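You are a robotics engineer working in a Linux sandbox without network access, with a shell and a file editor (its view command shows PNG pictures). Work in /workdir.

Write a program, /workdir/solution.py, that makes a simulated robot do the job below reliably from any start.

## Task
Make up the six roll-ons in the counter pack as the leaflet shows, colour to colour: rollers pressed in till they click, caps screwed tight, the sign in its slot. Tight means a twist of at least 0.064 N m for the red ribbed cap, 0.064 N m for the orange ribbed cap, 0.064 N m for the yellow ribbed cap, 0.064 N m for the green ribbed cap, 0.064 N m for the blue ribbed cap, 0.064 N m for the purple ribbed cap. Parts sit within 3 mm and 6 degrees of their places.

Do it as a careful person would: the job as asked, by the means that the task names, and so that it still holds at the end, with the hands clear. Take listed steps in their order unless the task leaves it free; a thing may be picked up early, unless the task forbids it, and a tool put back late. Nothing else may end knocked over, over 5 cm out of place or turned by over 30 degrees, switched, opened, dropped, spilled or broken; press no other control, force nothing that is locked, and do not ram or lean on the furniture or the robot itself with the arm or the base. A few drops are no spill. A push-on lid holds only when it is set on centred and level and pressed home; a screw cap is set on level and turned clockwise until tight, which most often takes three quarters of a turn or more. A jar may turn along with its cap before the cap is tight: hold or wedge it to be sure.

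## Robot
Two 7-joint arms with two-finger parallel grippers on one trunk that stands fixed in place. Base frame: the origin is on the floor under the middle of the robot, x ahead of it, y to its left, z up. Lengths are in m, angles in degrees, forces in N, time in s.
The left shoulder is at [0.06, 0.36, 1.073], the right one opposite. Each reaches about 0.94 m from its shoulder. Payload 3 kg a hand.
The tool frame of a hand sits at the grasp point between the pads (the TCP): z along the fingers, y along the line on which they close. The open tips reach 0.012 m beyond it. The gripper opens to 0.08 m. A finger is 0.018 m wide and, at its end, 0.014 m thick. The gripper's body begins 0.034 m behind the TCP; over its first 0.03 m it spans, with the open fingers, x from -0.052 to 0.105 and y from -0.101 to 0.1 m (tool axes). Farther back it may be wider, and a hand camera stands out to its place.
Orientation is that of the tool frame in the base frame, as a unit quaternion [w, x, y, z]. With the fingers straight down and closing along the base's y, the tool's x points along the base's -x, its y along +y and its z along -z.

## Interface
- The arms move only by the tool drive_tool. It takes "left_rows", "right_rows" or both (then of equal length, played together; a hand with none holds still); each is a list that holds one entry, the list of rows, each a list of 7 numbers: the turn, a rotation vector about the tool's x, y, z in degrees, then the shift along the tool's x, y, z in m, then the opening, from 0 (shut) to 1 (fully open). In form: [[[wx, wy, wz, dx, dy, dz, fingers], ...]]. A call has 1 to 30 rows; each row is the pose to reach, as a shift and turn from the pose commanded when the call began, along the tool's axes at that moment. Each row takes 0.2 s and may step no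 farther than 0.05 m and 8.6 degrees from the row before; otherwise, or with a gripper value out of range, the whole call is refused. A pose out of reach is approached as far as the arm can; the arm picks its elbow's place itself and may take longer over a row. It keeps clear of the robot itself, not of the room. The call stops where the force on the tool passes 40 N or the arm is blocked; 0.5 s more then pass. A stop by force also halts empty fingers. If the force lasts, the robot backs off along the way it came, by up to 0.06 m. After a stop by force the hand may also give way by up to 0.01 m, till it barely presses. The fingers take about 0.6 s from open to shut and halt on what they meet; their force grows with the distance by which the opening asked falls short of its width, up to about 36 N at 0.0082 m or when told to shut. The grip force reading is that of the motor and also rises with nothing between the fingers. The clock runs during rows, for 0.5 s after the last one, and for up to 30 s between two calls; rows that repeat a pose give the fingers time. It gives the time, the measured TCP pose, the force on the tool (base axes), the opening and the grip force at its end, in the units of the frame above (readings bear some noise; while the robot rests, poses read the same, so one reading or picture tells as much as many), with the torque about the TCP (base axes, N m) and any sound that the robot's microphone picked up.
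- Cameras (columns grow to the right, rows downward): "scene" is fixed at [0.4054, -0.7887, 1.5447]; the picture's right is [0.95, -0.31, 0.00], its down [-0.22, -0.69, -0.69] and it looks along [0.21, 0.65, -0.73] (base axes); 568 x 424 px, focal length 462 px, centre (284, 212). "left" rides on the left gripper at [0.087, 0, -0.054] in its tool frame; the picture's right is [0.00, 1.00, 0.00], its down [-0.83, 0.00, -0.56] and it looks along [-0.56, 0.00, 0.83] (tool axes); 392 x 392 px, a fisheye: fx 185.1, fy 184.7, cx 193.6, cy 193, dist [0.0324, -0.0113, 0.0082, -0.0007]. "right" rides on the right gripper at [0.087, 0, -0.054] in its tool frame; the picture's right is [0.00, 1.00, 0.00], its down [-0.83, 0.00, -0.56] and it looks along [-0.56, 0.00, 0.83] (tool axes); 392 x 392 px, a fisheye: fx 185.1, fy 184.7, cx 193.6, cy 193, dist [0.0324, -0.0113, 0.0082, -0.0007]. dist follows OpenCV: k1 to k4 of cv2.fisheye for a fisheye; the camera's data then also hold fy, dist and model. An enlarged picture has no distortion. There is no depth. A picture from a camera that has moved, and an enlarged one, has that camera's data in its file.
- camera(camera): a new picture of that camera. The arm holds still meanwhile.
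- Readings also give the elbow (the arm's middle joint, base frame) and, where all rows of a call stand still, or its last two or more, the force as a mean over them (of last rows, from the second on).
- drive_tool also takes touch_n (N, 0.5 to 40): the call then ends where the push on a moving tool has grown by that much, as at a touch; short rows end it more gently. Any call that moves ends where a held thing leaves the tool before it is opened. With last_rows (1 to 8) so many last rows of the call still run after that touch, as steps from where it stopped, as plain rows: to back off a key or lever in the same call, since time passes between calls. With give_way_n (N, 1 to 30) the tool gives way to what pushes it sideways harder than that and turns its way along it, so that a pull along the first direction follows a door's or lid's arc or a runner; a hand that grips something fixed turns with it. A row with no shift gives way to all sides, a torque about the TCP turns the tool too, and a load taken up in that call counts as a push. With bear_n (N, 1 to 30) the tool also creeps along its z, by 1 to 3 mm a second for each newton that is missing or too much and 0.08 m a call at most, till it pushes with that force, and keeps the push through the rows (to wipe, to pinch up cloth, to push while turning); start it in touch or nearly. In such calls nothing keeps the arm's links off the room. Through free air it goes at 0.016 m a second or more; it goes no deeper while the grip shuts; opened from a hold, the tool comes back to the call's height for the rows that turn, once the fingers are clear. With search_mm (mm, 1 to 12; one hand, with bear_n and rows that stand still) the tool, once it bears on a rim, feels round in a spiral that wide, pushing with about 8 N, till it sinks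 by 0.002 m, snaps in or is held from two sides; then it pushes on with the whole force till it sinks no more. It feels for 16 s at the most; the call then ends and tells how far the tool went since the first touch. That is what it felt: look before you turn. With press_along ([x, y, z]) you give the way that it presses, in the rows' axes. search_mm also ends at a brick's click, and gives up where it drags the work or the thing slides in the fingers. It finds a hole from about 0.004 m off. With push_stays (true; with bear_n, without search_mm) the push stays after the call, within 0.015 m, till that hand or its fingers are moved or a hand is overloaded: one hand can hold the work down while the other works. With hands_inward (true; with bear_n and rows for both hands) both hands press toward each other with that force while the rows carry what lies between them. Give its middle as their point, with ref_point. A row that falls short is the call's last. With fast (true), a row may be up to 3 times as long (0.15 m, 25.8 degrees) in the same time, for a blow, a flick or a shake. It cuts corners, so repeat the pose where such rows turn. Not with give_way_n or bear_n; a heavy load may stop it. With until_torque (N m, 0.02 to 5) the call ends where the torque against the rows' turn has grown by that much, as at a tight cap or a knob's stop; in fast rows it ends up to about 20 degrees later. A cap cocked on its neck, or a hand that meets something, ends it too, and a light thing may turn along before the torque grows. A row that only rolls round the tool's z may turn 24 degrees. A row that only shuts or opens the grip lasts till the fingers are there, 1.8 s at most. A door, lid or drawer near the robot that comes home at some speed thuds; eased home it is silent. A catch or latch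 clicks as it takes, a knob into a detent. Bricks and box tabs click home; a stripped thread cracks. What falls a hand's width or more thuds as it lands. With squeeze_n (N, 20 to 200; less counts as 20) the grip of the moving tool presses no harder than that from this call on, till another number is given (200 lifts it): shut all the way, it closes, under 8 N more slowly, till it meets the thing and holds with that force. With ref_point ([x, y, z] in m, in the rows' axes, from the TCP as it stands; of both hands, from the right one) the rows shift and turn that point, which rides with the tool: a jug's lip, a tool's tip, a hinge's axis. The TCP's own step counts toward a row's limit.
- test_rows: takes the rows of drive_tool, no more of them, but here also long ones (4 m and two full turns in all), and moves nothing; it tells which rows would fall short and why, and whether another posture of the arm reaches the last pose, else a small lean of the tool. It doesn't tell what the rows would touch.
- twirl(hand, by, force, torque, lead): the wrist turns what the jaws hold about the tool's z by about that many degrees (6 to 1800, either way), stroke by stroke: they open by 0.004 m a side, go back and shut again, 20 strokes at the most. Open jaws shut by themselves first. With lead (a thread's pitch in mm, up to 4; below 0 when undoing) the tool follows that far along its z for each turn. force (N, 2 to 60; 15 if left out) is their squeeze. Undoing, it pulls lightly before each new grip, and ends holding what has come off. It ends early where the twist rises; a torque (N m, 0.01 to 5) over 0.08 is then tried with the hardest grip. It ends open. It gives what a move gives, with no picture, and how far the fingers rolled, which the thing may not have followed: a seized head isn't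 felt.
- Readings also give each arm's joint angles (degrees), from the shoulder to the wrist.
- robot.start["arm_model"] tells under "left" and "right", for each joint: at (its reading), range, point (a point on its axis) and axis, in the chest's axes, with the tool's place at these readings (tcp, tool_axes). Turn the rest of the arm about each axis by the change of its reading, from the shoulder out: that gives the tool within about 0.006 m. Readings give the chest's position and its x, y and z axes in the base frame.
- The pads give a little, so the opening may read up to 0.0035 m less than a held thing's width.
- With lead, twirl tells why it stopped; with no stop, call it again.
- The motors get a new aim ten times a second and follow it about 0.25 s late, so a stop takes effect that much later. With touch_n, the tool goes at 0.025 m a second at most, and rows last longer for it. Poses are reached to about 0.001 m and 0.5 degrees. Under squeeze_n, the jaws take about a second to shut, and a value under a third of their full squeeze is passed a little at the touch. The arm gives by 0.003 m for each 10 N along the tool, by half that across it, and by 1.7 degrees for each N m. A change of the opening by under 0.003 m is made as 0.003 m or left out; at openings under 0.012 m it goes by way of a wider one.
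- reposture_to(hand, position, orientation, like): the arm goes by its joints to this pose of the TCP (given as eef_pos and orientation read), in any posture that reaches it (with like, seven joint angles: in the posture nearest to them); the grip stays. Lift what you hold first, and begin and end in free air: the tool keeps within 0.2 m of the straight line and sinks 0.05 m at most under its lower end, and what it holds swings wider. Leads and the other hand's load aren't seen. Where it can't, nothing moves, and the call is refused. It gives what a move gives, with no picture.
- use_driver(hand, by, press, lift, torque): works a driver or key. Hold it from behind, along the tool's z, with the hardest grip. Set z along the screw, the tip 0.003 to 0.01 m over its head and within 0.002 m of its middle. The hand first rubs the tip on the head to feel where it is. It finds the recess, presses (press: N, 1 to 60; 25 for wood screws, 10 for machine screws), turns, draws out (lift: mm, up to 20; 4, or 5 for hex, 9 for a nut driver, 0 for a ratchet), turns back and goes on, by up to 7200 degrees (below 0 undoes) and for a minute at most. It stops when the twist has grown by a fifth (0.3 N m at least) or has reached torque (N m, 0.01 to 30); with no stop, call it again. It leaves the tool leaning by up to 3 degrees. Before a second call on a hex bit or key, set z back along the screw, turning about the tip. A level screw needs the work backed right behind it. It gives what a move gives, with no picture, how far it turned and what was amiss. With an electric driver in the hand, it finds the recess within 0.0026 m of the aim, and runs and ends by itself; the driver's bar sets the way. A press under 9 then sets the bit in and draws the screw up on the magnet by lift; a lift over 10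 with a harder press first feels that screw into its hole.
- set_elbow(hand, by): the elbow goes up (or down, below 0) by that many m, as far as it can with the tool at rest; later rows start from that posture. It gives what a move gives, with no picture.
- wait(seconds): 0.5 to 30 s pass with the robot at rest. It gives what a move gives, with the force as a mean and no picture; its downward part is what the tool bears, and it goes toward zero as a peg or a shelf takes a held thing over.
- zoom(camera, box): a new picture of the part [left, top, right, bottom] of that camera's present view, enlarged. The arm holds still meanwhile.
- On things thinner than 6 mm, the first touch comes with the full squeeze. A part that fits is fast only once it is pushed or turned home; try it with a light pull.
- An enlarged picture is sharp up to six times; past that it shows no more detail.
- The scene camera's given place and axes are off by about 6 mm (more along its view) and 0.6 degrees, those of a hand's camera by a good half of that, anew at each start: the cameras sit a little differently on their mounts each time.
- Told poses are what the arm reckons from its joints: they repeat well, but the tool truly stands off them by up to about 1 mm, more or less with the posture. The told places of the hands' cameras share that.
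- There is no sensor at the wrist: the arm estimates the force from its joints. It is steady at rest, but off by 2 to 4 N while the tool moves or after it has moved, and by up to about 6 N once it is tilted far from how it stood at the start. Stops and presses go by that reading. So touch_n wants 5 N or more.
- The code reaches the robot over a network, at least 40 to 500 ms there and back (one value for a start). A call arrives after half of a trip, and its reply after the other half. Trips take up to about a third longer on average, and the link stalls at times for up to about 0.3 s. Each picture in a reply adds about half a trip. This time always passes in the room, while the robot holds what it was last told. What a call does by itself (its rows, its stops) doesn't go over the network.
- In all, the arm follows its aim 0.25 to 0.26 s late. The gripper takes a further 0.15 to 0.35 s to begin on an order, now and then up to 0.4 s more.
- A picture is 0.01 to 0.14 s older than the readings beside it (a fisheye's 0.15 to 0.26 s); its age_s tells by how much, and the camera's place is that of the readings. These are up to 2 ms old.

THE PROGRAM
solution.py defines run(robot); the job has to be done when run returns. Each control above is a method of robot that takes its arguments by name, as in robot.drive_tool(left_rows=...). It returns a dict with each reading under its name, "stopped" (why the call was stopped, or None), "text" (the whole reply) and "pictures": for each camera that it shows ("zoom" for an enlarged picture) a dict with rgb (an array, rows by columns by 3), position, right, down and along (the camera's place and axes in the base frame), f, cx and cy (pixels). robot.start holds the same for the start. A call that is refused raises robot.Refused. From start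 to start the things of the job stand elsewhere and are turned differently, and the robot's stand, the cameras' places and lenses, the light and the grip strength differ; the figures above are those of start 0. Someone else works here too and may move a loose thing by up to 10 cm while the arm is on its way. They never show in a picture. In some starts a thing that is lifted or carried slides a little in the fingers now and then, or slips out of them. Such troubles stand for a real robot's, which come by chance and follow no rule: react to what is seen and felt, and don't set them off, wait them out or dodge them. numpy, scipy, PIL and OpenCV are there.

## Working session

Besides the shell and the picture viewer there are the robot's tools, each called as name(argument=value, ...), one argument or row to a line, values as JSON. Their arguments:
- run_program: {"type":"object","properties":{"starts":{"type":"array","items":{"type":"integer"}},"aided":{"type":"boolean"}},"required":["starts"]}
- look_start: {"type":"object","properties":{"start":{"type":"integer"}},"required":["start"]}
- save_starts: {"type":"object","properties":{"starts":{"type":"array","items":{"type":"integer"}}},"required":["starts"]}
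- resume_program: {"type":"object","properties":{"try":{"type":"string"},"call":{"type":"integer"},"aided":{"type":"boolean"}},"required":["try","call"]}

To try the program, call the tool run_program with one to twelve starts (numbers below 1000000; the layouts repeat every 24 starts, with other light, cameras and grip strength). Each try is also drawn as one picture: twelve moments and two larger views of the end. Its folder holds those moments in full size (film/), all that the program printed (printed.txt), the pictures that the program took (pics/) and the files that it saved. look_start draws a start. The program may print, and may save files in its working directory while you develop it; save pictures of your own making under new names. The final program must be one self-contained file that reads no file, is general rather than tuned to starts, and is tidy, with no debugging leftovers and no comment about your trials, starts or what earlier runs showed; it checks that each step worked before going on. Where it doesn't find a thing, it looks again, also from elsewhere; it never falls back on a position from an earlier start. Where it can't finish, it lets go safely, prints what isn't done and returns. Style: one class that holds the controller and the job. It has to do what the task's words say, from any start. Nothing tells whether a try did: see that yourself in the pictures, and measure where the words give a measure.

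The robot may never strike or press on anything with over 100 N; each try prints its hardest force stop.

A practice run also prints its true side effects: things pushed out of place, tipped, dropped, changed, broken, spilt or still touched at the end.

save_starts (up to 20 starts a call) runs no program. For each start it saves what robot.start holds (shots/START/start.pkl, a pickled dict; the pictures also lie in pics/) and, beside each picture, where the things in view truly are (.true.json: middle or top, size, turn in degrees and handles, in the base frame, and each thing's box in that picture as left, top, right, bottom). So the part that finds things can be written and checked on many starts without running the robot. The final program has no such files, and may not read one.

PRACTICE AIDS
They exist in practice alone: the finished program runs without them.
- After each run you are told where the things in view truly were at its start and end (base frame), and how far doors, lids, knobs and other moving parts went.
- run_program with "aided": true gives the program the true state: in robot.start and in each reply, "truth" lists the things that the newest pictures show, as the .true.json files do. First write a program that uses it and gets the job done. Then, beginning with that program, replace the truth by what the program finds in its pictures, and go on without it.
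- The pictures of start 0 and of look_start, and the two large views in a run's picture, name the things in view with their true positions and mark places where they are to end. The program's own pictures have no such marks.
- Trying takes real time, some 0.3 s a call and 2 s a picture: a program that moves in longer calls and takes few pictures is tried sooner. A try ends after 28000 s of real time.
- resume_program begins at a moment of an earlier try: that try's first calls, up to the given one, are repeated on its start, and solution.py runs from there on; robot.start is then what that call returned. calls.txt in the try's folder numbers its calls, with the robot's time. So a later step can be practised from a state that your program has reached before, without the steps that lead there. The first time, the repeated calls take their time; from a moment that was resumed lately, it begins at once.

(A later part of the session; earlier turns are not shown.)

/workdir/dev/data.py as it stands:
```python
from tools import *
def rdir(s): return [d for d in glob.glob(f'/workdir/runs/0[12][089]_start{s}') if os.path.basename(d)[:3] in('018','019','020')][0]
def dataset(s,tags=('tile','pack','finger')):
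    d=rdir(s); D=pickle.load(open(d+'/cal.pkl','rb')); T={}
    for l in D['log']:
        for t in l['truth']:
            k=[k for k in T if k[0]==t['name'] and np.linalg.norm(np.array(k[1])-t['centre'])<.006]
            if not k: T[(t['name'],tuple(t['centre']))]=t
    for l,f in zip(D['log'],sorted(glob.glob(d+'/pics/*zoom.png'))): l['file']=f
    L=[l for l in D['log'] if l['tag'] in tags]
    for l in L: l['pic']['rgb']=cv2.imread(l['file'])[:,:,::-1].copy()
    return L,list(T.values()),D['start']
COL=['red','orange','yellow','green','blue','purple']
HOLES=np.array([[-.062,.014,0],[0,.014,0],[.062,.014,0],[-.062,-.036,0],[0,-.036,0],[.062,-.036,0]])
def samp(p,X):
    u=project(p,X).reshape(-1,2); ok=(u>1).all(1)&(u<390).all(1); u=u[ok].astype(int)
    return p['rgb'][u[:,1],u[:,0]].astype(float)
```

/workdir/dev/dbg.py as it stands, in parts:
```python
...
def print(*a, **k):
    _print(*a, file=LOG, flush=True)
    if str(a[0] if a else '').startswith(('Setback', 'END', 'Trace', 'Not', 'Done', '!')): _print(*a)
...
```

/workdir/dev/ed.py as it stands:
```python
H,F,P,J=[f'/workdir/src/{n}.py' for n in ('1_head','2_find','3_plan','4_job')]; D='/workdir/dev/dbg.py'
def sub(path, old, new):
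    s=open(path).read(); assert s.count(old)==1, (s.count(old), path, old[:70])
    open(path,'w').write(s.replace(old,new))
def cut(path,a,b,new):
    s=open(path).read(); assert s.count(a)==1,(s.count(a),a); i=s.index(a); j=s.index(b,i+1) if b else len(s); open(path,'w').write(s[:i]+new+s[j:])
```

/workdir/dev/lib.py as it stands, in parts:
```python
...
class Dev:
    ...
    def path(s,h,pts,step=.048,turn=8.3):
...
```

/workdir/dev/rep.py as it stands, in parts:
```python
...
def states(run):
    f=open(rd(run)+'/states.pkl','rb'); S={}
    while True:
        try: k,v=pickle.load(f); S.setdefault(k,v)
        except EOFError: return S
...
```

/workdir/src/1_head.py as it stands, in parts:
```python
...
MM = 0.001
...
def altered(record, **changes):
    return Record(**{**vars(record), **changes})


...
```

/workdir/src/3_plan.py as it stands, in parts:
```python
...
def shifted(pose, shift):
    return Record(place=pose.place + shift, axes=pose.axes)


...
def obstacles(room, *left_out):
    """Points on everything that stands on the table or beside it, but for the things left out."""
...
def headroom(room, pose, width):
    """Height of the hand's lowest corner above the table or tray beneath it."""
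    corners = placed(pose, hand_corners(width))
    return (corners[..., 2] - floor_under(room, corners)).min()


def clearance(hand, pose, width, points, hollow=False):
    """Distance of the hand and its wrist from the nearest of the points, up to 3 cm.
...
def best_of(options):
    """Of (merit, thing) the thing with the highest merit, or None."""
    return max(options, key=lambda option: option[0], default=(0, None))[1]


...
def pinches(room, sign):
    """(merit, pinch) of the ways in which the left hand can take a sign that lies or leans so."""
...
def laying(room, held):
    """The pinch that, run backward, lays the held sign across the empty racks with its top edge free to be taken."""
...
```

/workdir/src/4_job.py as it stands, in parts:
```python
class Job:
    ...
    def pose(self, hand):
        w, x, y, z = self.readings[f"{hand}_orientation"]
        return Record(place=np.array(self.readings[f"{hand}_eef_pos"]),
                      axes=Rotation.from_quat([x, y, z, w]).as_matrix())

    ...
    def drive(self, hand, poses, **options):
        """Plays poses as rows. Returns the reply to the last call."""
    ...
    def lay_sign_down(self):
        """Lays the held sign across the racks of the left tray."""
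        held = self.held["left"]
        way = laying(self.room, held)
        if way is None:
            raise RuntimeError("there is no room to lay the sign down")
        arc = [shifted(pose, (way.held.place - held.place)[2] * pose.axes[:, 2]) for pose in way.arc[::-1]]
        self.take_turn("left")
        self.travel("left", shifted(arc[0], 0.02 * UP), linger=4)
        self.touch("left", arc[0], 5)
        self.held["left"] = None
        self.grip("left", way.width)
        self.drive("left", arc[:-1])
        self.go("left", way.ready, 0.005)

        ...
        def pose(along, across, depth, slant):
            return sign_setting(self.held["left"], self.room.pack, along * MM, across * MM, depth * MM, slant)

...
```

View /workdir/runs/064_start11/film/10_1727s.png

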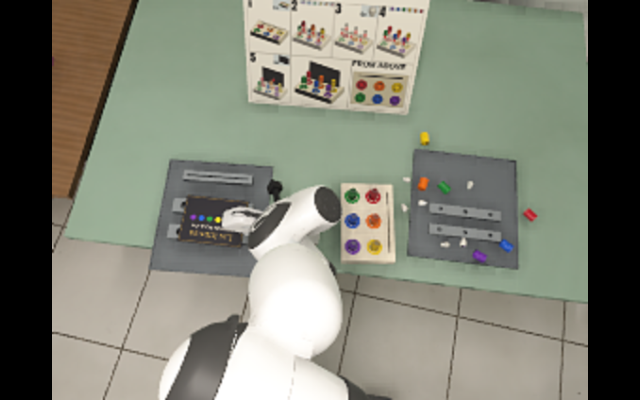

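```bash
cd /workdir; export OMP_NUM_THREADS=1 OPENBLAS_NUM_THREADS=1; cd dev; cat > /tmp/t1.py <<'E'
import sys; sys.path.insert(0,'/workdir/dev')
from rep import *
np.set_printoptions(precision=1,suppress=True)
S=states('064_start11'); print(sorted(S)[-12:])
st=S[max(k for k in S if k<=699)]; print(st.keys())
room=st['room']; held=st['held']['left']; print(held)
E
python3 /tmp/t1.py; cat off.py | head -30; grep -n "def floor_under" -A22 ../src/*.py; grep -n "def hand_corners" -B2 -A14 ../src/*.py;  grep -n "def clearance" -A28 ../src/*.py; grep -n "def obstacles" -A28 ../src/*.py
```

```text
[500, 519, 529, 538, 554, 617, 629, 641, 654, 666, 678, 767]
dict_keys(['aim', 'width', 'held', 'mount', 'white', 'calibrated_at', 'room', 'failures', 'tray_homes', 'done', 'fast', 'sign_in', 'steps_left', 'setbacks', 'idle', 'ndone', 'lens', 'readings'])
None
import sys,time,pickle,os
from data import dataset,save,hcat,vcat,ortho
import glob
exec(''.join(open(f).read() for f in sorted(glob.glob('/workdir/src/*.py'))))
np.set_printoptions(precision=2,suppress=True,linewidth=200)
PAL=np.array([[0,0,255],[0,128,255],[0,255,255],[0,200,0],[255,60,0],[200,0,160],[255,255,255],[0,0,0],[110,110,110],[150,190,150],[255,0,255]],np.uint8)
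def mk(l):
    p=l['pic']; U,_,V=np.linalg.svd(np.stack([p['right'],p['down'],p['along']],1)); e=np.array(p['position'])
    return Record(hand=l['hand'],tag=l['tag'],rgb=p['rgb'],told_eye=e,told_axes=U@V,f=p['f'],centre=np.array([p['cx'],p['cy']]),scale=p['f']/((l['at']-e)@p['along']),tool=Record(place=l['pose'][0],axes=l['pose'][1]),width=l['opening'])
def get(s):
    L,T,S=dataset(s); P=[mk(l) for l in L]; C=pickle.load(open(f'/workdir/tmp/cal{s}.pkl','rb'))
    for p in P: develop(p,*C[p.hand][:2])
    return P,T,C
def pic(p): return dict(rgb=p.rgb,position=p.eye,right=p.axes[:,0],down=p.axes[:,1],along=p.axes[:,2],f=p.f,cx=p.centre[0],cy=p.centre[1])
def pmap(f,a):
    from multiprocessing import Pool
    cv2.setNumThreads(1)
    with Pool(2) as p: return p.map(f,a,1)
../src/3_plan.py:96:def floor_under(room, points):
../src/3_plan.py-97-    on_tray = [(abs(local(tray, points))[..., :2] < TRAY_HALF).all(-1) for tray in room.trays.values()]
../src/3_plan.py-98-    return np.where(np.any(on_tray, 0), TRAY_FLOOR, TABLE)
../src/3_plan.py-99-
../src/3_plan.py-100-
../src/3_plan.py-101-def headroom(room, pose, width):
../src/3_plan.py-102-    """Height of the hand's lowest corner above the table or tray beneath it."""
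../src/3_plan.py-103-    corners = placed(pose, hand_corners(width))
../src/3_plan.py-104-    return (corners[..., 2] - floor_under(room, corners)).min()
../src/3_plan.py-105-
../src/3_plan.py-106-
../src/3_plan.py-107-def clearance(hand, pose, width, points, hollow=False):
../src/3_plan.py-108-    """Distance of the hand and its wrist from the nearest of the points, up to 3 cm.
../src/3_plan.py-109-
../src/3_plan.py-110-    Unless it is hollow, the hand includes the space between its fingers.
../src/3_plan.py-111-    """
../src/3_plan.py-112-    middles, halves, axes = hand_boxes(width)
../src/3_plan.py-113-    near = local(pose, points)
../src/3_plan.py-114-    near = near[(abs(near - [0.025, 0, -0.1]) < [0.115, 0.135, 0.145]).all(1)]
../src/3_plan.py-115-    from_hand = box_distance((near - middles[:, None]) @ axes, halves[:, None]).min(initial=0.03)
../src/3_plan.py-116-    from_gap = np.inf if hollow else box_distance(near + 0.011 * UP, [0.009, width / 2, 0.023]).min(initial=0.03)
../src/3_plan.py-117-    return min(from_hand, from_gap, np.linalg.norm(points - wrist(hand, pose), axis=1).min() - WRIST_RADIUS)
../src/3_plan.py-118-
../src/1_head.py-259-
../src/1_head.py-260-
../src/1_head.py:261:def hand_corners(width):
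../src/1_head.py-262-    middles, halves, axes = hand_boxes(width)
../src/1_head.py-263-    return middles[:, None] + (lattice(*[(-1, 1)] * 3) * halves[:, None]) @ axes.transpose(0, 2, 1)
../src/1_head.py-264-
../src/1_head.py-265-
../src/1_head.py-266-def develop(shot, mount, white):
../src/1_head.py-267-    """Gives a picture its corrected camera and its labels, with the hand blanked out."""
../src/1_head.py-268-    shot.eye, shot.axes = remounted(shot, mount).eye, remounted(shot, mount).axes
../src/1_head.py-269-    shot.labels, shot.gaps = classify(shot.rgb, white, shot.scale), {}
../src/1_head.py-270-    blank = np.zeros_like(shot.labels)
../src/1_head.py-271-    for corners in hand_corners(shot.width)[:7]:
../src/1_head.py-272-        pixels = project(shot, corners @ shot.tool.axes.T + shot.tool.place)[0]
../src/1_head.py-273-        cv2.fillConvexPoly(blank, cv2.convexHull(np.rint(pixels).astype(np.int32)), 1)
../src/1_head.py-274-    span = 2 * int(0.008 * shot.f) + 1
../src/1_head.py-275-    shot.labels[cv2.dilate(blank, np.ones((span, span))) > 0] = UNSEEN
../src/3_plan.py:107:def clearance(hand, pose, width, points, hollow=False):
../src/3_plan.py-108-    """Distance of the hand and its wrist from the nearest of the points, up to 3 cm.
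../src/3_plan.py-109-
../src/3_plan.py-110-    Unless it is hollow, the hand includes the space between its fingers.
../src/3_plan.py-111-    """
../src/3_plan.py-112-    middles, halves, axes = hand_boxes(width)
../src/3_plan.py-113-    near = local(pose, points)
../src/3_plan.py-114-    near = near[(abs(near - [0.025, 0, -0.1]) < [0.115, 0.135, 0.145]).all(1)]
../src/3_plan.py-115-    from_hand = box_distance((near - middles[:, None]) @ axes, halves[:, None]).min(initial=0.03)
../src/3_plan.py-116-    from_gap = np.inf if hollow else box_distance(near + 0.011 * UP, [0.009, width / 2, 0.023]).min(initial=0.03)
../src/3_plan.py-117-    return min(from_hand, from_gap, np.linalg.norm(points - wrist(hand, pose), axis=1).min() - WRIST_RADIUS)
../src/3_plan.py-118-
../src/3_plan.py-119-
../src/3_plan.py-120-def in_hand(pose, part):
../src/3_plan.py-121-    """The part in the tool's frame, as the closing fingers centre and align it."""
../src/3_plan.py-122-    axis = part.axis @ pose.axes
../src/3_plan.py-123-    axis = unit(axis * ([0, 1, 0] if abs(axis[1]) > 0.7 else [1, 0, 1]))
../src/3_plan.py-124-    return Record(kind=part.kind, colour=part.colour, centre=local(pose, part.centre) * [1, 0, 1], axis=axis)
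../src/3_plan.py-125-
../src/3_plan.py-126-
../src/3_plan.py-127-def in_room(pose, held):
../src/3_plan.py-128-    return Record(kind=held.kind, colour=held.colour, centre=placed(pose, held.centre), axis=pose.axes @ held.axis)
../src/3_plan.py-129-
../src/3_plan.py-130-
../src/3_plan.py-131-def load_points(pose, held):
../src/3_plan.py-132-    """Points on what a hand holds."""
../src/3_plan.py-133-    if held is None:
../src/3_plan.py-134-        return np.zeros((0, 3))
../src/3_plan.py-135-    return placed(pose, placed(held, box_skin(0, SIGN_HALF, 0.015)) if held.kind == "sign" else skin(held)[::6])
../src/3_plan.py:76:def obstacles(room, *left_out):
../src/3_plan.py-77-    """Points on everything that stands on the table or beside it, but for the things left out."""
../src/3_plan.py-78-    slope = np.array([[np.cos(np.radians(LEAFLET_SLOPE)), 0, np.sin(np.radians(LEAFLET_SLOPE))], [0, 1, 0]])
../src/3_plan.py-79-    sheet = lattice(np.arange(0, 0.33, 0.012), np.linspace(-LEAFLET_HALF, LEAFLET_HALF, 36)) @ slope
../src/3_plan.py-80-    side_table = lattice(np.arange(room.front, 1.05, 0.02), room.sides[1:], np.arange(0.76, 0.91, 0.02))
../src/3_plan.py-81-    things = [(room.leaflet, placed(room.leaflet, sheet)), (room.sides, side_table)]
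../src/3_plan.py-82-    things += [(tray, tray_skin(tray, hand)) for hand, tray in room.trays.items()]
../src/3_plan.py-83-    things += [(room.pack, placed(room.pack, box_skin(-PACK_HALF[2] * UP, PACK_HALF, 7 * MM)))]
../src/3_plan.py-84-    things += [(room.pack, skin(seated(room.pack, kind, hole))[::2]) for kind, hole in room.done]
../src/3_plan.py-85-    things += [(part, skin(part)[::2]) for part in room.parts]
../src/3_plan.py-86-    if room.sign:
../src/3_plan.py-87-        things.append((room.sign, placed(room.sign, box_skin(0, SIGN_HALF, 6 * MM))))
../src/3_plan.py-88-    return np.vstack([points for thing, points in things if not any(thing is other for other in left_out)])
../src/3_plan.py-89-
../src/3_plan.py-90-
../src/3_plan.py-91-def box_distance(points, half):
../src/3_plan.py-92-    beyond = abs(points) - half
../src/3_plan.py-93-    return np.linalg.norm(np.maximum(beyond, 0), axis=-1) + np.minimum(beyond.max(-1), 0)
../src/3_plan.py-94-
../src/3_plan.py-95-
../src/3_plan.py-96-def floor_under(room, points):
../src/3_plan.py-97-    on_tray = [(abs(local(tray, points))[..., :2] < TRAY_HALF).all(-1) for tray in room.trays.values()]
../src/3_plan.py-98-    return np.where(np.any(on_tray, 0), TRAY_FLOOR, TABLE)
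../src/3_plan.py-99-
../src/3_plan.py-100-
../src/3_plan.py-101-def headroom(room, pose, width):
../src/3_plan.py-102-    """Height of the hand's lowest corner above the table or tray beneath it."""
../src/3_plan.py-103-    corners = placed(pose, hand_corners(width))
../src/3_plan.py-104-    return (corners[..., 2] - floor_under(room, corners)).min()
```

```bash
cd /workdir; export OMP_NUM_THREADS=1 OPENBLAS_NUM_THREADS=1; cd dev; cat > /tmp/t1.py <<'E'
import sys; sys.path.insert(0,'/workdir/dev')
from rep import *
np.set_printoptions(precision=1,suppress=True)
S=states('064_start11'); st=S[678]
room=st['room']
way=best_of(pinches(room,room.sign)); room.sign=None
held=altered(way.held,place=np.array([29.2,0,59.3])*MM)
w=laying(room,held); print(w.held.place*1e3,w.width*1e3,w.edge,w.held.axes, held.axes)
pts=obstacles(room)
for i,p in enumerate(w.arc):
    q=shifted(p,(w.held.place-held.place)[2]*p.axes[:,2]); r=shifted(p,i/13*(w.held.place-held.place)[2]*p.axes[:,2])
    print(i,p.place*1e3,[round(1e3*min(headroom(room,x,w.width),clearance('left',x,w.width,pts,hollow=True)),1) for x in (p,q,r)])
E
python3 /tmp/t1.py
```

```text
[30.  0. 80.] 20.227376434058094 3 [[ 0.  0. -1.]
 [-0.  1.  0.]
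 [ 1. -0.  0.]] [[ 0. -0. -1.]
 [ 0. -1. -0.]
 [-1.  0. -0.]]
0 [555.8 376.9 774.5] [np.float64(3.7), np.float64(-13.1), np.float64(3.7)]
1 [555.8 376.8 785.2] [np.float64(4.7), np.float64(-5.2), np.float64(3.1)]
2 [555.8 377.6 795.9] [np.float64(13.0), np.float64(-6.2), np.float64(9.8)]
3 [555.7 379.1 806.4] [np.float64(20.8), np.float64(0.1), np.float64(16.0)]
4 [555.6 381.5 816.8] [np.float64(28.9), np.float64(10.3), np.float64(22.8)]
5 [555.4 384.6 826.9] [np.float64(30.0), np.float64(20.3), np.float64(30.0)]
6 [555.2 388.5 836.8] [np.float64(30.0), np.float64(30.0), np.float64(30.0)]
7 [554.9 393.1 846.2] [np.float64(30.0), np.float64(30.0), np.float64(30.0)]
8 [554.7 398.4 855.3] [np.float64(30.0), np.float64(30.0), np.float64(30.0)]
9 [554.3 404.5 863.9] [np.float64(30.0), np.float64(30.0), np.float64(30.0)]
10 [554.  411.1 872.1] [np.float64(30.0), np.float64(30.0), np.float64(30.0)]
11 [553.6 418.4 879.6] [np.float64(30.0), np.float64(30.0), np.float64(30.0)]
12 [553.2 426.2 886.6] [np.float64(30.0), np.float64(30.0), np.float64(30.0)]
13 [552.8 434.5 893. ] [np.float64(30.0), np.float64(30.0), np.float64(30.0)]
```

```bash
cd /workdir; export OMP_NUM_THREADS=1 OPENBLAS_NUM_THREADS=1; python3 - <<'E'
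import sys; sys.path.insert(0,'/workdir/dev')
from ed import *
sub(J,'''        arc = [shifted(pose, (way.held.place - held.place)[2] * pose.axes[:, 2]) for pose in way.arc[::-1]]
''','''        deeper = np.linspace((way.held.place - held.place)[2], 0, len(way.arc))
        arc = [shifted(pose, depth * pose.axes[:, 2]) for pose, depth in zip(way.arc[::-1], deeper)]
''')
sub(J,'''        self.drive("left", arc[:-1])
''','''        self.drive("left", arc[:-1], touch_n=15)
''')
E
sed -i 's/^    if np.linalg.norm(job.aim\[.left.\].place - SHOWING) < .05:/    if np.linalg.norm(job.aim["left"].place - SHOWING) < .05 and carry_start[0]:/' dev/m_sign.py; grep -n "SHOWING" dev/m_sign.py; cat dev/m_sign2.py | head -5; cat dev/m_drops2.py; cat dev/build.py
```

```text
24:    if np.linalg.norm(job.aim["left"].place - SHOWING) < .05 and carry_start[0]:
def seed(job):
    job.robot.camera(camera='scene'); t = true_sign(job); c = np.array(t['centre']); fits = []
    job.room.sign = Record(place=c, axes=turn('z', t['yaw']) @ turn('x', -90))
    views = spread_out(list(viewpoints('left', c, (0.3,), (15, 30), obstacles(job.room))), 2); shots = []
    for v in views: job.travel('left', v.pose, FULL_OPENING, linger=8); shots.append(job.look('left', c, .11))
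def true_sign(job):
    T = [t for t in job.robot.truth if 'sign' in t['name']]
    return T[0] if T else None
def tell(job, what, sign):
    t = true_sign(job)
    if sign is None: print('!', what, 'none; true', t and (np.array(t['centre']) * 1e3, t['tilt'], t['yaw'])); return
    print('!' * LOUD + '  ' + what, sign.place * 1e3, 'lean %.0f top to %.0f' % (np.degrees(np.arccos(sign.axes[2, 2])), heading(sign.axes[:, 2])), 'err', t and (np.array(t['centre']) - sign.place) * 1e3, t and t['tilt'])
def wrap(name, after):
    inner = getattr(Dbg, name)
    def f(s, *a):
        try: return inner(s, *a)
        finally: after(s, *a)
    setattr(Dbg, name, f)
def held_sign(s):
    h, t = s.held['left'], s.pose('left'); return h and Record(place=placed(t, h.place), axes=t.axes @ h.axes)
WATCH = [False]
wrap('survey', lambda s: WATCH[0] and tell(s, 'surveyed', s.room.sign))
wrap('inspect_sign', lambda s, *a: tell(s, 'inspected', s.room.sign))
wrap('gauge_sign', lambda s: (tell(s, 'gauged', held_sign(s)), s.held['left'] and print('!' * LOUD + '  in hand', s.held['left'].place * 1e3, s.held['left'].axes[:, 2].round(2))))
wrap('pinch_sign', lambda s, w: print('!' * LOUD + '  pinched edge', w.edge, 'lean %.0f' % np.degrees(np.arccos(-w.pose.axes[2, 2])), 'plan', w.held.place * 1e3, 'held', bool(s.held['left'])))
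def drop(job, share):
    held = job.held['left']
    goal = sign_setting(held, job.room.pack, 0, 0, -0.02, 0); goal = at_least(shifted(goal, 0.05 * UP), 0.885)
    if np.linalg.norm(job.aim['left'].place - SHOWING) < .05:
        job.travel('left', carry_start[0])
    carry_start[0] = job.aim['left']
    height = job.cruise_height('left', goal); job.rise('left', height)
    way = route('left', job.aim['left'], at_least(goal, height), 0.01)
    job.go('left', way[min(int(share * len(way)), len(way) - 1)])
    if share > 1: job.go('left', sign_setting(held, job.room.pack, -.005, 0, -.005, SIGN_SLANT) if share > 1.5 else goal)
    job.held['left'] = None; job.grip('left', 0.012); job.drive('left', [job.aim['left']] * 5); job.rise('left', 1.0)
carry_start = [None]
def recover(job, final):
    for _ in range(3):
        try:
            job.setbacks = 0; job.free_hands(); job.survey()
            for _ in range(14):
                if job.sign_in or (job.held['left'] and not final): return True
                job.slot_sign() if job.held['left'] else job.take_sign()
        except (RuntimeError, job.robot.Refused) as e: print('Setback', job.robot.n, e)
def drops(job, shares, until=1e9):
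    WATCH[0] = True
    while not job.held['left']: job.take_sign()
    for i, share in enumerate(shares):
        final = i == len(shares) - 1 or job.robot.t > until
        drop(job, share); print('! DROP', share, job.robot.n); t = job.robot.t
        ok = recover(job, final); print('! ->', 'ok' if ok else 'FAILED', 'in %.0f s' % (job.robot.t - t), 'slotted' * job.sign_in)
        if not ok or job.sign_in: return
def seed(job):
    job.robot.camera(camera='scene'); t = true_sign(job); c = np.array(t['centre']); fits = []
    job.room.sign = Record(place=c, axes=turn('z', t['yaw']) @ turn('x', -90))
    views = spread_out(list(viewpoints('left', c, (0.3,), (15, 30), obstacles(job.room))), 2); shots = []
    for v in views: job.travel('left', v.pose, FULL_OPENING, linger=8); shots.append(job.look('left', c, .11))
    for flip, s in product((0, 180), (t['tilt'],)):
        fits.append(fit_sign(Record(place=c, axes=turn('z', t['yaw'] + flip) @ turn('x', -s)), shots, np.eye(6)))
    job.room.sign, q = max(fits, key=lambda f: f[1]); tell(job, 'seeded q%.2f' % q, job.room.sign)
def state(job, tag):
    t = true_sign(job); p = job.pose('left')
    print('!', tag, 'tcp', p.place * 1e3, 'op %.0f' % (job.opening('left') * 1e3), 'F', np.array(job.readings['left_force']), 'sign', np.array(t['centre']) * 1e3, t['tilt'], t['yaw'])
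def topple(job, x, y, top, z=.76):
    """Lets the held sign fall over from its bottom edge at (x, y), toward the heading top."""
    held = job.held['left']; options = []
    for flip in (0, 180):
        axes = turn('z', top) @ turn('y', 20) @ turn('z', 90 + flip); a = axes @ held.axes.T
        pose = Record(place=np.array([x, y, z]) + SIGN_HALF[2] * axes[:, 2] - a @ held.place, axes=a); options.append((ease('left', pose), pose))
    job.travel('left', best_of(options), linger=3)
    job.held['left'] = None; job.grip('left', 0.05); job.rise('left', 1.0)
LOUD=0
wrap('wipe', lambda s, h, sh, *a: WATCH[0] and print('  wiped', h.hand, sh * 1e3, a))
def main(job):
    rng = np.random.default_rng(int(job.robot.start['left_eef_pos'][0] * 1e5))
    for _ in range(4):
        try:
            job.free_hands(); job.survey()
            while len(job.fast) < 6: job.advance_job()
            while not job.held['left']: job.take_sign()
            break
        except (RuntimeError, job.robot.Refused) as e: print('Setback', job.robot.n, e)
    WATCH[0] = True; room = job.room
    spots = lattice(np.arange(.70, .81, .01), np.arange(room.pack.place[1] + .05, room.trays['left'].place[1] - .13, .01))
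    P = obstacles(room); spot = spots[KDTree(P[P[:, 2] < .8, :2]).query(spots)[0].argmax()]
    top = rng.uniform(-170, -10); foot = spot - .06 * turn('z', top)[:2, 0]
    topple(job, *foot, top, .775); print('! TOPPLE', job.robot.n); t = job.robot.t
    ok = recover(job, False); print('! ->', 'ok' if ok else 'FAILED', 'in %.0f s' % (job.robot.t - t))
    if ok: drops(job, [float(rng.choice([1.2, 2]))])
    job.return_trays()
"""build.py final | dbg [main.py] [RUNDIRPREFIX call]"""
import sys,glob,pickle,base64
src=''.join(open(f).read() for f in sorted(glob.glob('/workdir/src/*.py')))
if sys.argv[1]!='final':
    main=open(sys.argv[2]).read() if len(sys.argv)>2 and sys.argv[2]!='-' else 'def main(job): job.run()\n'
    st,n='',0
    if len(sys.argv)>3:
        f=open(glob.glob(f'/workdir/runs/{sys.argv[3]}')[0]+'/states.pkl','rb'); n=int(sys.argv[4]); S={}
        while True:
            try: k,v=pickle.load(f); S.setdefault(k,v)
            except EOFError: break
        st=base64.b64encode(pickle.dumps(S[n])).decode()
    src+=f'\nSTATE={st!r}\nN0={n}\nVERB=False\nPAD=0\n'+open('/workdir/dev/dbg.py').read()+main
open('/workdir/solution.py','w').write(src); compile(src,'s','exec')
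```

```bash
cd /workdir; export OMP_NUM_THREADS=1 OPENBLAS_NUM_THREADS=1; (cat dev/m_sign.py dev/m_sign2.py; printf 'LOUD=1\ndef main(job):\n    drops(job,(1.2,2))\n') > tmp/m.py; python3 dev/build.py dbg tmp/m.py 053_start48 470
```

```text
(no output)
```

resume_program(
  try="053_start48",
  call=470,
  aided=true,
)

```text
start 48: the program ran to its end; ended at 1428 s after 274 calls; force stops 0; side effects: none; picture: runs/065_start48/film.png
truly, at the start (base frame, m): counter pack middle [0.683, -0.067, 0.755], turned 71.0 degrees; red slim bottle middle [0.76, 0.17, 0.756], turned 178.0 degrees; orange slim bottle middle [0.611, 0.29, 0.778], turned -165.0 degrees; yellow slim bottle middle [0.762, 0.332, 0.778], turned 135.0 degrees; green slim bottle middle [0.608, 0.369, 0.778], turned 92.0 degrees; blue slim bottle middle [0.546, 0.139, 0.772], turned 137.0 degrees; purple slim bottle middle [0.721, 0.117, 0.757], turned -21.0 degrees; black sign middle [0.813, 0.259, 0.805], turned -89.0 degrees; roller plug middle [0.594, -0.321, 0.753], turned 84.0 degrees; red ribbed cap middle [0.579, -0.463, 0.756], turned -164.0 degrees; roller plug middle [0.826, -0.223, 0.747], turned 122.0 degrees; orange ribbed cap middle [0.731, -0.475, 0.757], turned -111.0 degrees; roller plug middle [0.545, -0.249, 0.747], turned 64.0 degrees; yellow ribbed cap middle [0.659, -0.223, 0.75], turned 170.0 degrees; roller plug middle [0.676, -0.274, 0.753], turned -108.0 degrees; green ribbed cap middle [0.811, -0.517, 0.75], turned 95.0 degrees
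truly, at the end (base frame, m): counter pack middle [0.65, -0.042, 0.755], turned 74.0 degrees; red slim bottle middle [0.619, -0.098, 0.778], turned -101.0 degrees; orange slim bottle middle [0.637, -0.038, 0.778], turned 48.0 degrees; yellow slim bottle middle [0.654, 0.021, 0.778], turned -13.0 degrees; green slim bottle middle [0.667, -0.113, 0.778], turned -56.0 degrees; blue slim bottle middle [0.685, -0.052, 0.778], turned -11.0 degrees; purple slim bottle middle [0.702, 0.007, 0.778], turned -114.0 degrees; black sign middle [0.602, -0.028, 0.807], turned 74.0 degrees; roller plug middle [0.594, -0.321, 0.753], turned 84.0 degrees; red ribbed cap middle [0.579, -0.463, 0.756], turned -164.0 degrees; roller plug middle [0.826, -0.223, 0.747], turned 122.0 degrees; orange ribbed cap middle [0.731, -0.475, 0.757], turned -111.0 degrees; roller plug middle [0.545, -0.249, 0.747], turned 64.0 degrees; yellow ribbed cap middle [0.659, -0.223, 0.75], turned 170.0 degrees; green ribbed cap middle [0.811, -0.517, 0.75], turned 95.0 degrees; roller plug middle [0.804, -0.308, 0.753], turned -34.0 degrees
!  inspected [813.7 258.7 805.5] lean 3 top to 1 err [ 0.3  0.3 -0.5] 4
! DROP 1.2 491
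!  surveyed [605.3 -20.2 817.6] lean 8 top to 74 err [ 0.7 -0.8 -0.6] 8
!  inspected [605.1 -21.1 817.6] lean 9 top to 97 err [ 0.9  0.1 -0.6] 8
!  pinched edge 0 lean 9 plan [30.  -0.  45.5] held True
!  gauged [569.6 150.1 953.8] lean 1 top to 25 err [ 0.4 -0.1 -0.8] 1
!  in hand [30.   0.  44.9] [-0. -0. -1.]
! -> ok in 155 s 
! DROP 2 582
!  surveyed [604.  -28.2 817.8] lean 8 top to -94 err [ 0.  -0.8 -0.8] 8
!  inspected [603.7 -29.2 817.9] lean 8 top to -114 err [ 0.3  0.2 -0.9] 8
!  pinched edge 0 lean 8 plan [30.  -0.  45.5] held True
!  gauged [570.9 150.3 954.9] lean 1 top to 24 err [ 0.1 -0.3 -1.9] 1
!  in hand [29.5  0.  44.9] [-0.  0. -1.]
!  surveyed [601.9 -27.2 807.5] lean 0 top to 163 err [ 0.1 -0.8 -0.5] 1
! -> ok in 243 s slotted
END 744 calls t 1426.6 cpu 102 done 6 fast 6 sign True
```

```bash
cd /workdir; export OMP_NUM_THREADS=1 OPENBLAS_NUM_THREADS=1; python3 dev/build.py final; python3 dev/lint.py; wc solution.py; cp solution.py tmp/solution_066.py; rm -rf tmp/src_066; cp -r src tmp/src_066; cat src/1_head.py
```

```text
unused top ['run']
unused methods ['__init__']
unused fields []
no doc ['__init__']
2144 lines
  2143  13310 108835 solution.py
"""Makes up six roll-ons in a counter pack: bottles, roller plugs, screw caps, sign."""
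from functools import partial
from itertools import islice, permutations, product
from types import SimpleNamespace as Record

import cv2
import numpy as np
from scipy.ndimage import map_coordinates, percentile_filter
from scipy.optimize import least_squares, minimize
from scipy.spatial import KDTree
from scipy.spatial.transform import Rotation

MM = 0.001
UP = np.array([0.0, 0.0, 1.0])
SIDE = {"left": 1, "right": -1}
OTHER = {"left": "right", "right": "left"}
TABLE = 0.74

# Picture labels. The six colours come first, in the order of the pack's holes.
COLOURS = ("red", "orange", "yellow", "green", "blue", "purple")
HUE_LIMITS = (8, 36, 80, 180, 245, 315)
WHITE, BLACK, GREY, CLOTH, UNSEEN = range(6, 11)
CREAM = np.array([1.0, 0.96, 0.86])

# The pack, in its own frame: the origin is the middle of its top.
PACK_TOP = 0.77
PACK_HALF = np.array([95, 62, 15]) * MM
HOLES = np.array([[x, y, 0] for y in (14, -36) for x in (-62, 0, 62)]) * MM
RING_RADIUS = 18.3 * MM
SLOT, SLOT_DEPTH = np.array([0, 49, 0]) * MM, 0.02
SIGN_HALF = np.array([75, 1.5, 57.5]) * MM
SIGN_DOTS = np.array([[19.6 * (i - 2.5), 0, -4.2] for i in range(6)]) * MM

# Trays and what is fixed on them (x of the middle, half sizes, height of the top), in the tray's frame.
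TRAY_HALF, TRAY_FLOOR, TRAY_RIM = np.array([140, 130]) * MM, 0.746, 0.750
FITTINGS = {"left": [(0.014, 0.017, 0.095, 0.766), (-0.051, 0.017, 0.095, 0.766), (0.095, 0.012, 0.085, 0.762)],
            "right": [(-0.018, 0.012, 0.085, 0.758), (-0.070, 0.012, 0.085, 0.758)]}
LEAFLET_HALF, LEAFLET_SLOPE = 0.215, 55

# Round parts: (height, radius) in mm from the middle, upward as they are assembled.
PROFILES = {
    "bottle": [(-32, 9.6), (18.5, 9.9), (21.5, 7.1), (32, 7.0)],
    "plug": [(-10.4, 4.3), (-9.6, 5), (-2.1, 5), (-2, 7.2), (6.5, 7.2), (8.5, 5.2), (10.2, 2.5)],
    "cap": [(-14, 10.5), (13.2, 10.5), (14, 9.8)],
}

SEAT = {"bottle": 0.778, "plug": 0.8125, "cap": 0.814}  # Height of the middle in the finished pack.
GRIP_ABOVE = {"bottle": (0.014, 0.019), "plug": (0.0105,), "cap": (0.015,)}  # TCP from the middle, upright.
GRIP_BELOW = {"bottle": 0.012, "plug": 0.012, "cap": 0.008}  # The same crosswise, to hand over.
PROUD = {"bottle": 0, "plug": 0.0015, "cap": 0.006}  # Height above the seat at which a part first rests.
ENTRY = {"bottle": 0.024, "plug": 0.007, "cap": 0.018}  # Its way down to there from the mouth that it enters.
TOP = {"bottle": 0.81, "plug": 0.823, "cap": 0.8285}
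ABOVE_PARTS = 0.8555  # Height of the TCP at which the fingertips are clear of a loose cap.
TWIST_GRIP, SIGN_SLANT, ROCKING = 0.008, 12, 7
LONGEST_WIPE = 0.07  # The fingertips slip a little on the pack while they draw it along.
OPENINGS = {"bottle": {"direct": (17, 22), "hand over": (17, 22), "fetch": (11, 70)},  # What a good grip reads, in mm.
            "plug": {"direct": (11.5, 15), "hand over": (7, 10), "fetch": (6, 25)},
            "cap": {"direct": (18, 22), "hand over": (18, 22), "fetch": (16, 37)}}

# The arms.
SHOULDER = np.array([0.06, 0.36, 1.073])
ARM_LENGTH, WRIST_BEHIND, WRIST_ASIDE, WRIST_RADIUS, WRIST_RANGE = 0.719, 0.207, 0.088, 0.075, 148
EASY_REACH, UPRIGHT_REACH = 0.77, 0.793  # From the shoulder, with the fingers straight down.
FULL_OPENING, PRESS_WIDTH, FINGERTIP, STROKE = 0.08, 0.072, 0.012, 270
HAND_SWEEP = 0.12  # The room that a hand needs around a cap to turn it.
GIVE = 0.52 * MM  # How far the commanded pose lies beyond the true one for each newton of a press.

# Plan views of the table: corner, cell size and number of cells.
PLAN_CORNER, CELL, PLAN_SIZE = np.array([0.44, -0.74]), 2 * MM, (330, 760)
LEVER = 0.1  # Fits count an angle as the arc it makes at this radius.
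SIGN_PLAY = np.vstack([np.eye(6)[[0, 1, 5]], [0, -SIGN_HALF[2] / LEVER, 0, 1, 0, 0]])  # It slides, turns and leans.

CAMERA_PLACE, CAMERA_TILT = np.array([0.0866, 0, -0.0537]), 34.2
CAMERA_AXES = Rotation.from_euler("zy", [90, -CAMERA_TILT], degrees=True).as_matrix()

# Places for the left hand; the right one's are mirrored.
PARK, PARK_JOINTS = np.array([0.45, 0.45, 1.08]), [-13, -20, 0, 140, 0, 55, -58]
SURVEY_EYES = np.array([[0.55, 0.33, 1.15], [0.70, 0.12, 1.15], [0.90, 0.30, 1.15], [0.79, 0.55, 1.15]])
SURVEY_AIM = np.array([0.74, 0.33, 0.75])
SURVEY_TILES = np.array([[x, y, 0.75] for y in (0.10, 0.33, 0.56) for x in (0.61, 0.84)])
SHOWING = np.array([0.6, 0.15, 1.0])  # Where it shows the sign to the other hand's camera.


def altered(record, **changes):
    return Record(**{**vars(record), **changes})


def unit(v):
    return v / np.linalg.norm(v, axis=-1, keepdims=True)


def turn(axis, degrees):
    """Matrix of a turn about the axis 'x', 'y' or 'z'."""
    return Rotation.from_euler(axis, degrees, degrees=True).as_matrix()


def tool_axes(yaw, pitch=0, roll=0):
    """Fingers down, camera looking along the yaw; a positive pitch lowers the camera."""
    return turn("z", yaw) @ np.diag([-1.0, 1, -1]) @ turn("y", -pitch) @ turn("x", roll)


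def frame_about(axis):
    """Right-handed axes whose third is the given one."""
    first = unit(np.cross(np.eye(3)[np.argmin(abs(axis))], axis))
    return np.column_stack([first, np.cross(axis, first), axis])


def circle(count):
    angle = np.arange(count) * 2 * np.pi / count
    return np.column_stack([np.cos(angle), np.sin(angle), np.zeros(count)])


def lattice(*ranges):
    return np.stack(np.meshgrid(*ranges, indexing="ij"), -1).reshape(-1, len(ranges))


def signed_distance(mask):
    """Distance in pixels from the mask's edge, negative inside."""
    mask = mask.astype(np.uint8)
    outside, inside = (cv2.distanceTransform(m, cv2.DIST_L2, 5) for m in (1 - mask, mask))
    return np.clip(np.where(mask, 0.5 - inside, outside - 0.5), -1e3, 1e3)


def make_shape(profile, step=0.1):
    """A body of revolution: its distance table, points on its skin and points within."""
    height, radius = np.array(profile, float).T
    along, across = np.mgrid[-45:45:step, 0:25:step]
    solid = (along >= height[0]) & (along <= height[-1]) & (across <= np.interp(along, height, radius))
    rings = np.union1d(height, np.linspace(height[0], height[-1], 12))
    on_skin = [circle(24) * np.interp(h, height, radius) + h * UP for h in rings]
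    within = [circle(5) * (np.interp(h, height, radius) - 2) + h * UP
              for h in np.linspace(height[0] + 2, height[-1] - 3, 6)]
    return Record(table=signed_distance(solid) * step * MM, step=step * MM, half=-height[0] * MM,
                  radius=radius.max() * MM, skin=np.vstack(on_skin) * MM, core=np.vstack(within) * MM)


SHAPES = {kind: make_shape(profile) for kind, profile in PROFILES.items()}


def part_distance(part, points):
    """Signed distance of points from a round part."""
    shape, offset = SHAPES[part.kind], points - part.centre
    along = offset @ part.axis
    across = np.sqrt(np.maximum((offset ** 2).sum(-1) - along ** 2, 0))
    row, column = np.clip(along, -0.044, 0.044), np.minimum(across, 0.024)
    near = shape.table[np.rint((row + 0.045) / shape.step).astype(int), np.rint(column / shape.step).astype(int)]
    return near + np.hypot(along - row, across - column)


def skin(part):
    return SHAPES[part.kind].skin @ frame_about(part.axis).T + part.centre


def core(part):
    return SHAPES[part.kind].core @ frame_about(part.axis).T + part.centre


def outline(part, eye):
    """Points of a round part that lie on its silhouette as seen from the eye."""
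    points = skin(part)
    steps = np.array([1, 2, 3.5, 5, 8, 12, 17, 24, 33]) * MM
    rays = points[:, None] + np.r_[-steps, steps][:, None] * unit(points - eye)[:, None]
    return points[part_distance(part, rays).min(1) > -0.15 * MM]


def project(shot, points):
    """Pixel (column, row) and depth of points."""
    seen = (points - shot.eye) @ shot.axes
    depth = np.maximum(seen[..., 2], 0.005)
    return shot.centre + shot.f * seen[..., :2] / depth[..., None], depth


def on_level(shot, pixels, height):
    """Where the rays through these pixels meet a level plane."""
    rays = np.c_[(pixels - shot.centre) / shot.f, np.ones(len(pixels))] @ shot.axes.T
    return shot.eye + rays * (height - shot.eye[2]) / np.minimum(rays[:, 2:], -1e-3)


def lookup(shot, image, points, outside):
    """The image's value at each point."""
    pixel = np.floor(project(shot, points)[0]).astype(int)
    within = ((pixel >= 2) & (pixel < len(image) - 2)).all(-1)
    pixel[~within] = 0
    values = image[pixel[..., 1], pixel[..., 0]]
    values[~within] = outside
    return values


def classify(rgb, white, scale):
    """Label of each pixel, given the camera's white and the picture's pixels per metre."""
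    smooth = cv2.GaussianBlur(rgb.astype(np.float32), (0, 0), 0.8) / white.astype(np.float32)
    hue, saturation, value = cv2.split(cv2.cvtColor(smooth, cv2.COLOR_RGB2HSV))
    red, green, blue = cv2.split(smooth)
    cloth = 2 * green - red - blue > 0.17 * value
    vivid = (saturation > 0.4) & (saturation * value > 0.1)
    ground = cv2.resize(np.where(cloth, 0.62 * value, value), (20, 20), interpolation=cv2.INTER_AREA)
    ground = percentile_filter(ground, 45, size=int(np.clip(0.09 * scale * 20 / len(rgb), 5, 19)))
    bright = value / (cv2.resize(cv2.GaussianBlur(ground, (0, 0), 1), value.shape) + 0.01)
    window = np.ones((2 * int(min(5 * MM * scale, 25)) + 1,) * 2)
    peak = cv2.dilate(np.where(cloth | vivid, 0, bright), window)
    glaring = cv2.dilate(cv2.blur(rgb.max(2), (3, 3)), window) > 235
    pale = (peak > np.where(glaring, 1.25, 1.6)) & (bright > np.maximum(0.58 * peak, 0.7 + 0.3 * peak))
    labels = np.select([vivid, cloth, pale, bright < 0.72],
                       [np.digitize(hue, HUE_LIMITS) % 6, CLOTH, WHITE, BLACK], GREY)
    return labels.astype(np.uint8)


def disc(radius):
    return cv2.getStructuringElement(cv2.MORPH_ELLIPSE, (2 * int(radius) + 1,) * 2)


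def filled(mask):
    contours = cv2.findContours(mask.astype(np.uint8), cv2.RETR_EXTERNAL, cv2.CHAIN_APPROX_SIMPLE)[0]
    return cv2.drawContours(np.zeros(mask.shape, np.uint8), [c for c in contours if cv2.contourArea(c) > 20], -1, 1, -1)


def patches(shot, label):
    """The patches that bear a label, each out to where its colour is half way to that of its background."""
    span = np.clip(1.5 * MM * shot.scale, 3, 8)
    own = (shot.labels == label).astype(np.uint8)
    whole = filled(cv2.morphologyEx(own, cv2.MORPH_CLOSE, disc(1 if label == WHITE else span)))
    near, rgb = cv2.dilate(whole, disc(span)), shot.rgb.astype(np.float32)

    def mean_colour(mask):
        total = cv2.GaussianBlur(np.dstack([rgb * mask[..., None], mask]), (0, 0), span)
        return total[..., :3] / (total[..., 3:] + 1e-6)

    outside = mean_colour(1 - near)
    contrast = mean_colour(own) - outside
    share = ((rgb - outside) * contrast).sum(-1) / ((contrast ** 2).sum(-1) + 1)
    fringe = (near > 0) & (share > (0.33 if label == WHITE else 0.5)) & (shot.labels != UNSEEN)
    return filled(cv2.morphologyEx(fringe | cv2.erode(whole, disc(1)), cv2.MORPH_OPEN, disc(1)))


def edge_gap(shot, label, points):
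    """How far (m) points seem to lie outside the patches that bear a label."""
    if label not in shot.gaps:
        shot.gaps[label] = cv2.GaussianBlur(signed_distance(patches(shot, label)), (0, 0), 0.8)
    pixel, depth = project(shot, points)
    return map_coordinates(shot.gaps[label], pixel.T[::-1] - 0.5, order=1, mode="nearest") * depth / shot.f


def settle(residuals, start, tolerance):
    """Robust least squares; the parameters are scaled like metres."""
    return least_squares(residuals, start, loss="cauchy", f_scale=tolerance, x_scale=MM,
                         xtol=1e-4, ftol=1e-4, max_nfev=12).x


def hand_boxes(width):
    """The hand as boxes in its tool frame: (middles, half sizes, axes); the fingers come first."""
    y = width / MM / 2
    rows = [(0, side * (y + a), z, *half, 0) for a, z, half in
            ((7, 2.5, (9, 7, 9.5)), (14.5, -11, (9.5, 5.5, 4)), (18, -24.5, (10.5, 7.5, 9.5))) for side in (1, -1)]
    rows += [(0, 0, -42, 20.5, 102, 8, 0), (0, 0, -60, 24.5, 102, 10, 0), (0, 0, -89, 32, 102, 19, 0),
             (-40.5, 0, -62.5, 11.5, 16, 17.5, 0), (92.5, 0, -64.5, 12.5, 13, 12.5, -34),
             (58, 0, -82, 30, 5, 5, -20), (0, 0, -160, 48, 95, 52, 0)]
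    rows = np.array(rows, float)
    return rows[:, :3] * MM, rows[:, 3:6] * MM, turn("y", rows[:, 6])


def hand_corners(width):
    middles, halves, axes = hand_boxes(width)
    return middles[:, None] + (lattice(*[(-1, 1)] * 3) * halves[:, None]) @ axes.transpose(0, 2, 1)


def develop(shot, mount, white):
    """Gives a picture its corrected camera and its labels, with the hand blanked out."""
    shot.eye, shot.axes = remounted(shot, mount).eye, remounted(shot, mount).axes
    shot.labels, shot.gaps = classify(shot.rgb, white, shot.scale), {}
    blank = np.zeros_like(shot.labels)
    for corners in hand_corners(shot.width)[:7]:
        pixels = project(shot, corners @ shot.tool.axes.T + shot.tool.place)[0]
        cv2.fillConvexPoly(blank, cv2.convexHull(np.rint(pixels).astype(np.int32)), 1)
    span = 2 * int(0.008 * shot.f) + 1
    shot.labels[cv2.dilate(blank, np.ones((span, span))) > 0] = UNSEEN


def remounted(shot, mount):
    """The shot's camera, moved from its told place by a shift and a small turn."""
    return altered(shot, eye=shot.told_eye + shot.told_axes @ mount[:3],
                   axes=shot.told_axes @ Rotation.from_rotvec(mount[3:] / LEVER).as_matrix())


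def plan_view(shots, height):
    """For each cell of a level plane, the share of the pictures that show each label there."""
    counts = np.zeros((PLAN_SIZE[0] * PLAN_SIZE[1], UNSEEN + 1), np.float32)
    for shot in shots:
        lens = np.array([[shot.f, 0, shot.centre[0] - 0.5], [0, shot.f, shot.centre[1] - 0.5], [0, 0, 1]])
        plane = np.column_stack([(0, CELL, 0), (CELL, 0, 0), np.r_[PLAN_CORNER, height] - shot.eye])
        labels = cv2.warpPerspective(shot.labels, lens @ shot.axes.T @ plane, PLAN_SIZE[::-1], borderValue=UNSEEN,
                                     flags=cv2.INTER_NEAREST | cv2.WARP_INVERSE_MAP).ravel()
        seen = np.flatnonzero(labels != UNSEEN)
        counts[seen, labels[seen]] += 1
    return (counts / np.maximum(counts.sum(1, keepdims=True), 2)).reshape(*PLAN_SIZE, -1)


def match(plan, points, layers, xs, ys, yaws):
    """The pose (x, y, yaw) at which points meet the highest values in their layers of a plan."""
    for _ in range(3):
        middles, peak = lattice(xs, ys), (-np.inf,)
        for yaw in yaws:
            cells = np.rint((middles[:, None] + (points @ turn("z", yaw).T)[:, :2] - PLAN_CORNER) / CELL).astype(int)
            cells = np.clip(cells, 0, np.array(PLAN_SIZE) - 1)
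            scores = plan[cells[..., 0], cells[..., 1], layers].mean(1)
            peak = max(peak, (scores.max(), *middles[scores.argmax()], yaw))
        xs, ys, yaws = (middle + (old[1] - old[0]) * np.arange(-1, 1.1, 1 / 3)
                        for middle, old in zip(peak[1:], (xs, ys, yaws)))
    return peak[0], np.array(peak[1:])


def level_pose(x, y, yaw, height):
    return Record(place=np.array([x, y, height]), axes=turn("z", yaw), yaw=yaw)


def placed(pose, points):
    return points @ pose.axes.T + pose.place


def local(pose, points):
    return (points - pose.place) @ pose.axes


def ring_rims(pack):
    return placed(pack, HOLES[:, None] + RING_RADIUS * circle(24))


def fit_pack(pack, shots, parts, mount=None):
    """Fits the pack's pose to its rings, and the camera's mount too if one is given.

    Returns the pose, the mount and, for each picture, the share of the rims that fit.
    """
    def gaps(x):
        pose = level_pose(x[0], x[1], np.degrees(x[2] / LEVER), PACK_TOP + (0 if mount is None else x[3]))
        views = shots if mount is None else [remounted(shot, x[4:]) for shot in shots]
        return pose, views, np.array([[edge_gap(view, colour, rim) for colour, rim in enumerate(ring_rims(pose))]
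                                      for view in views]).reshape(len(shots), -1)

    x = np.r_[pack.place[:2], np.radians(pack.yaw) * LEVER, [] if mount is None else np.r_[0, mount]]
    for tolerance in (4, 1, 0.3):
        pose, views, _ = gaps(x)
        rims = ring_rims(pose).reshape(-1, 3)
        seen = np.array([in_view(view, rims) & unhidden(view.eye, rims, parts) for view in views])
        x = settle(lambda x: (gaps(x)[2] * seen).ravel(), x, tolerance * MM)
    pose, _, misfit = gaps(x)
    return pose, x[4:], ((abs(misfit) < 0.8 * MM) & seen).sum(1) / np.maximum(seen.sum(1), 30)


def find_pack(shots):
    rings = (HOLES[:, None] + 0.015 * circle(8)).reshape(-1, 3)
    plan = cv2.GaussianBlur(plan_view(shots, PACK_TOP)[..., :6].copy(), (0, 0), 1.5)
    score, pose = match(plan, rings, np.repeat(range(6), 8), np.arange(0.52, 0.95, 0.008),
                        np.arange(-0.35, 0.5, 0.008), np.arange(-180, 180, 8))
    return level_pose(*pose, PACK_TOP) if score > 0.15 else None
```

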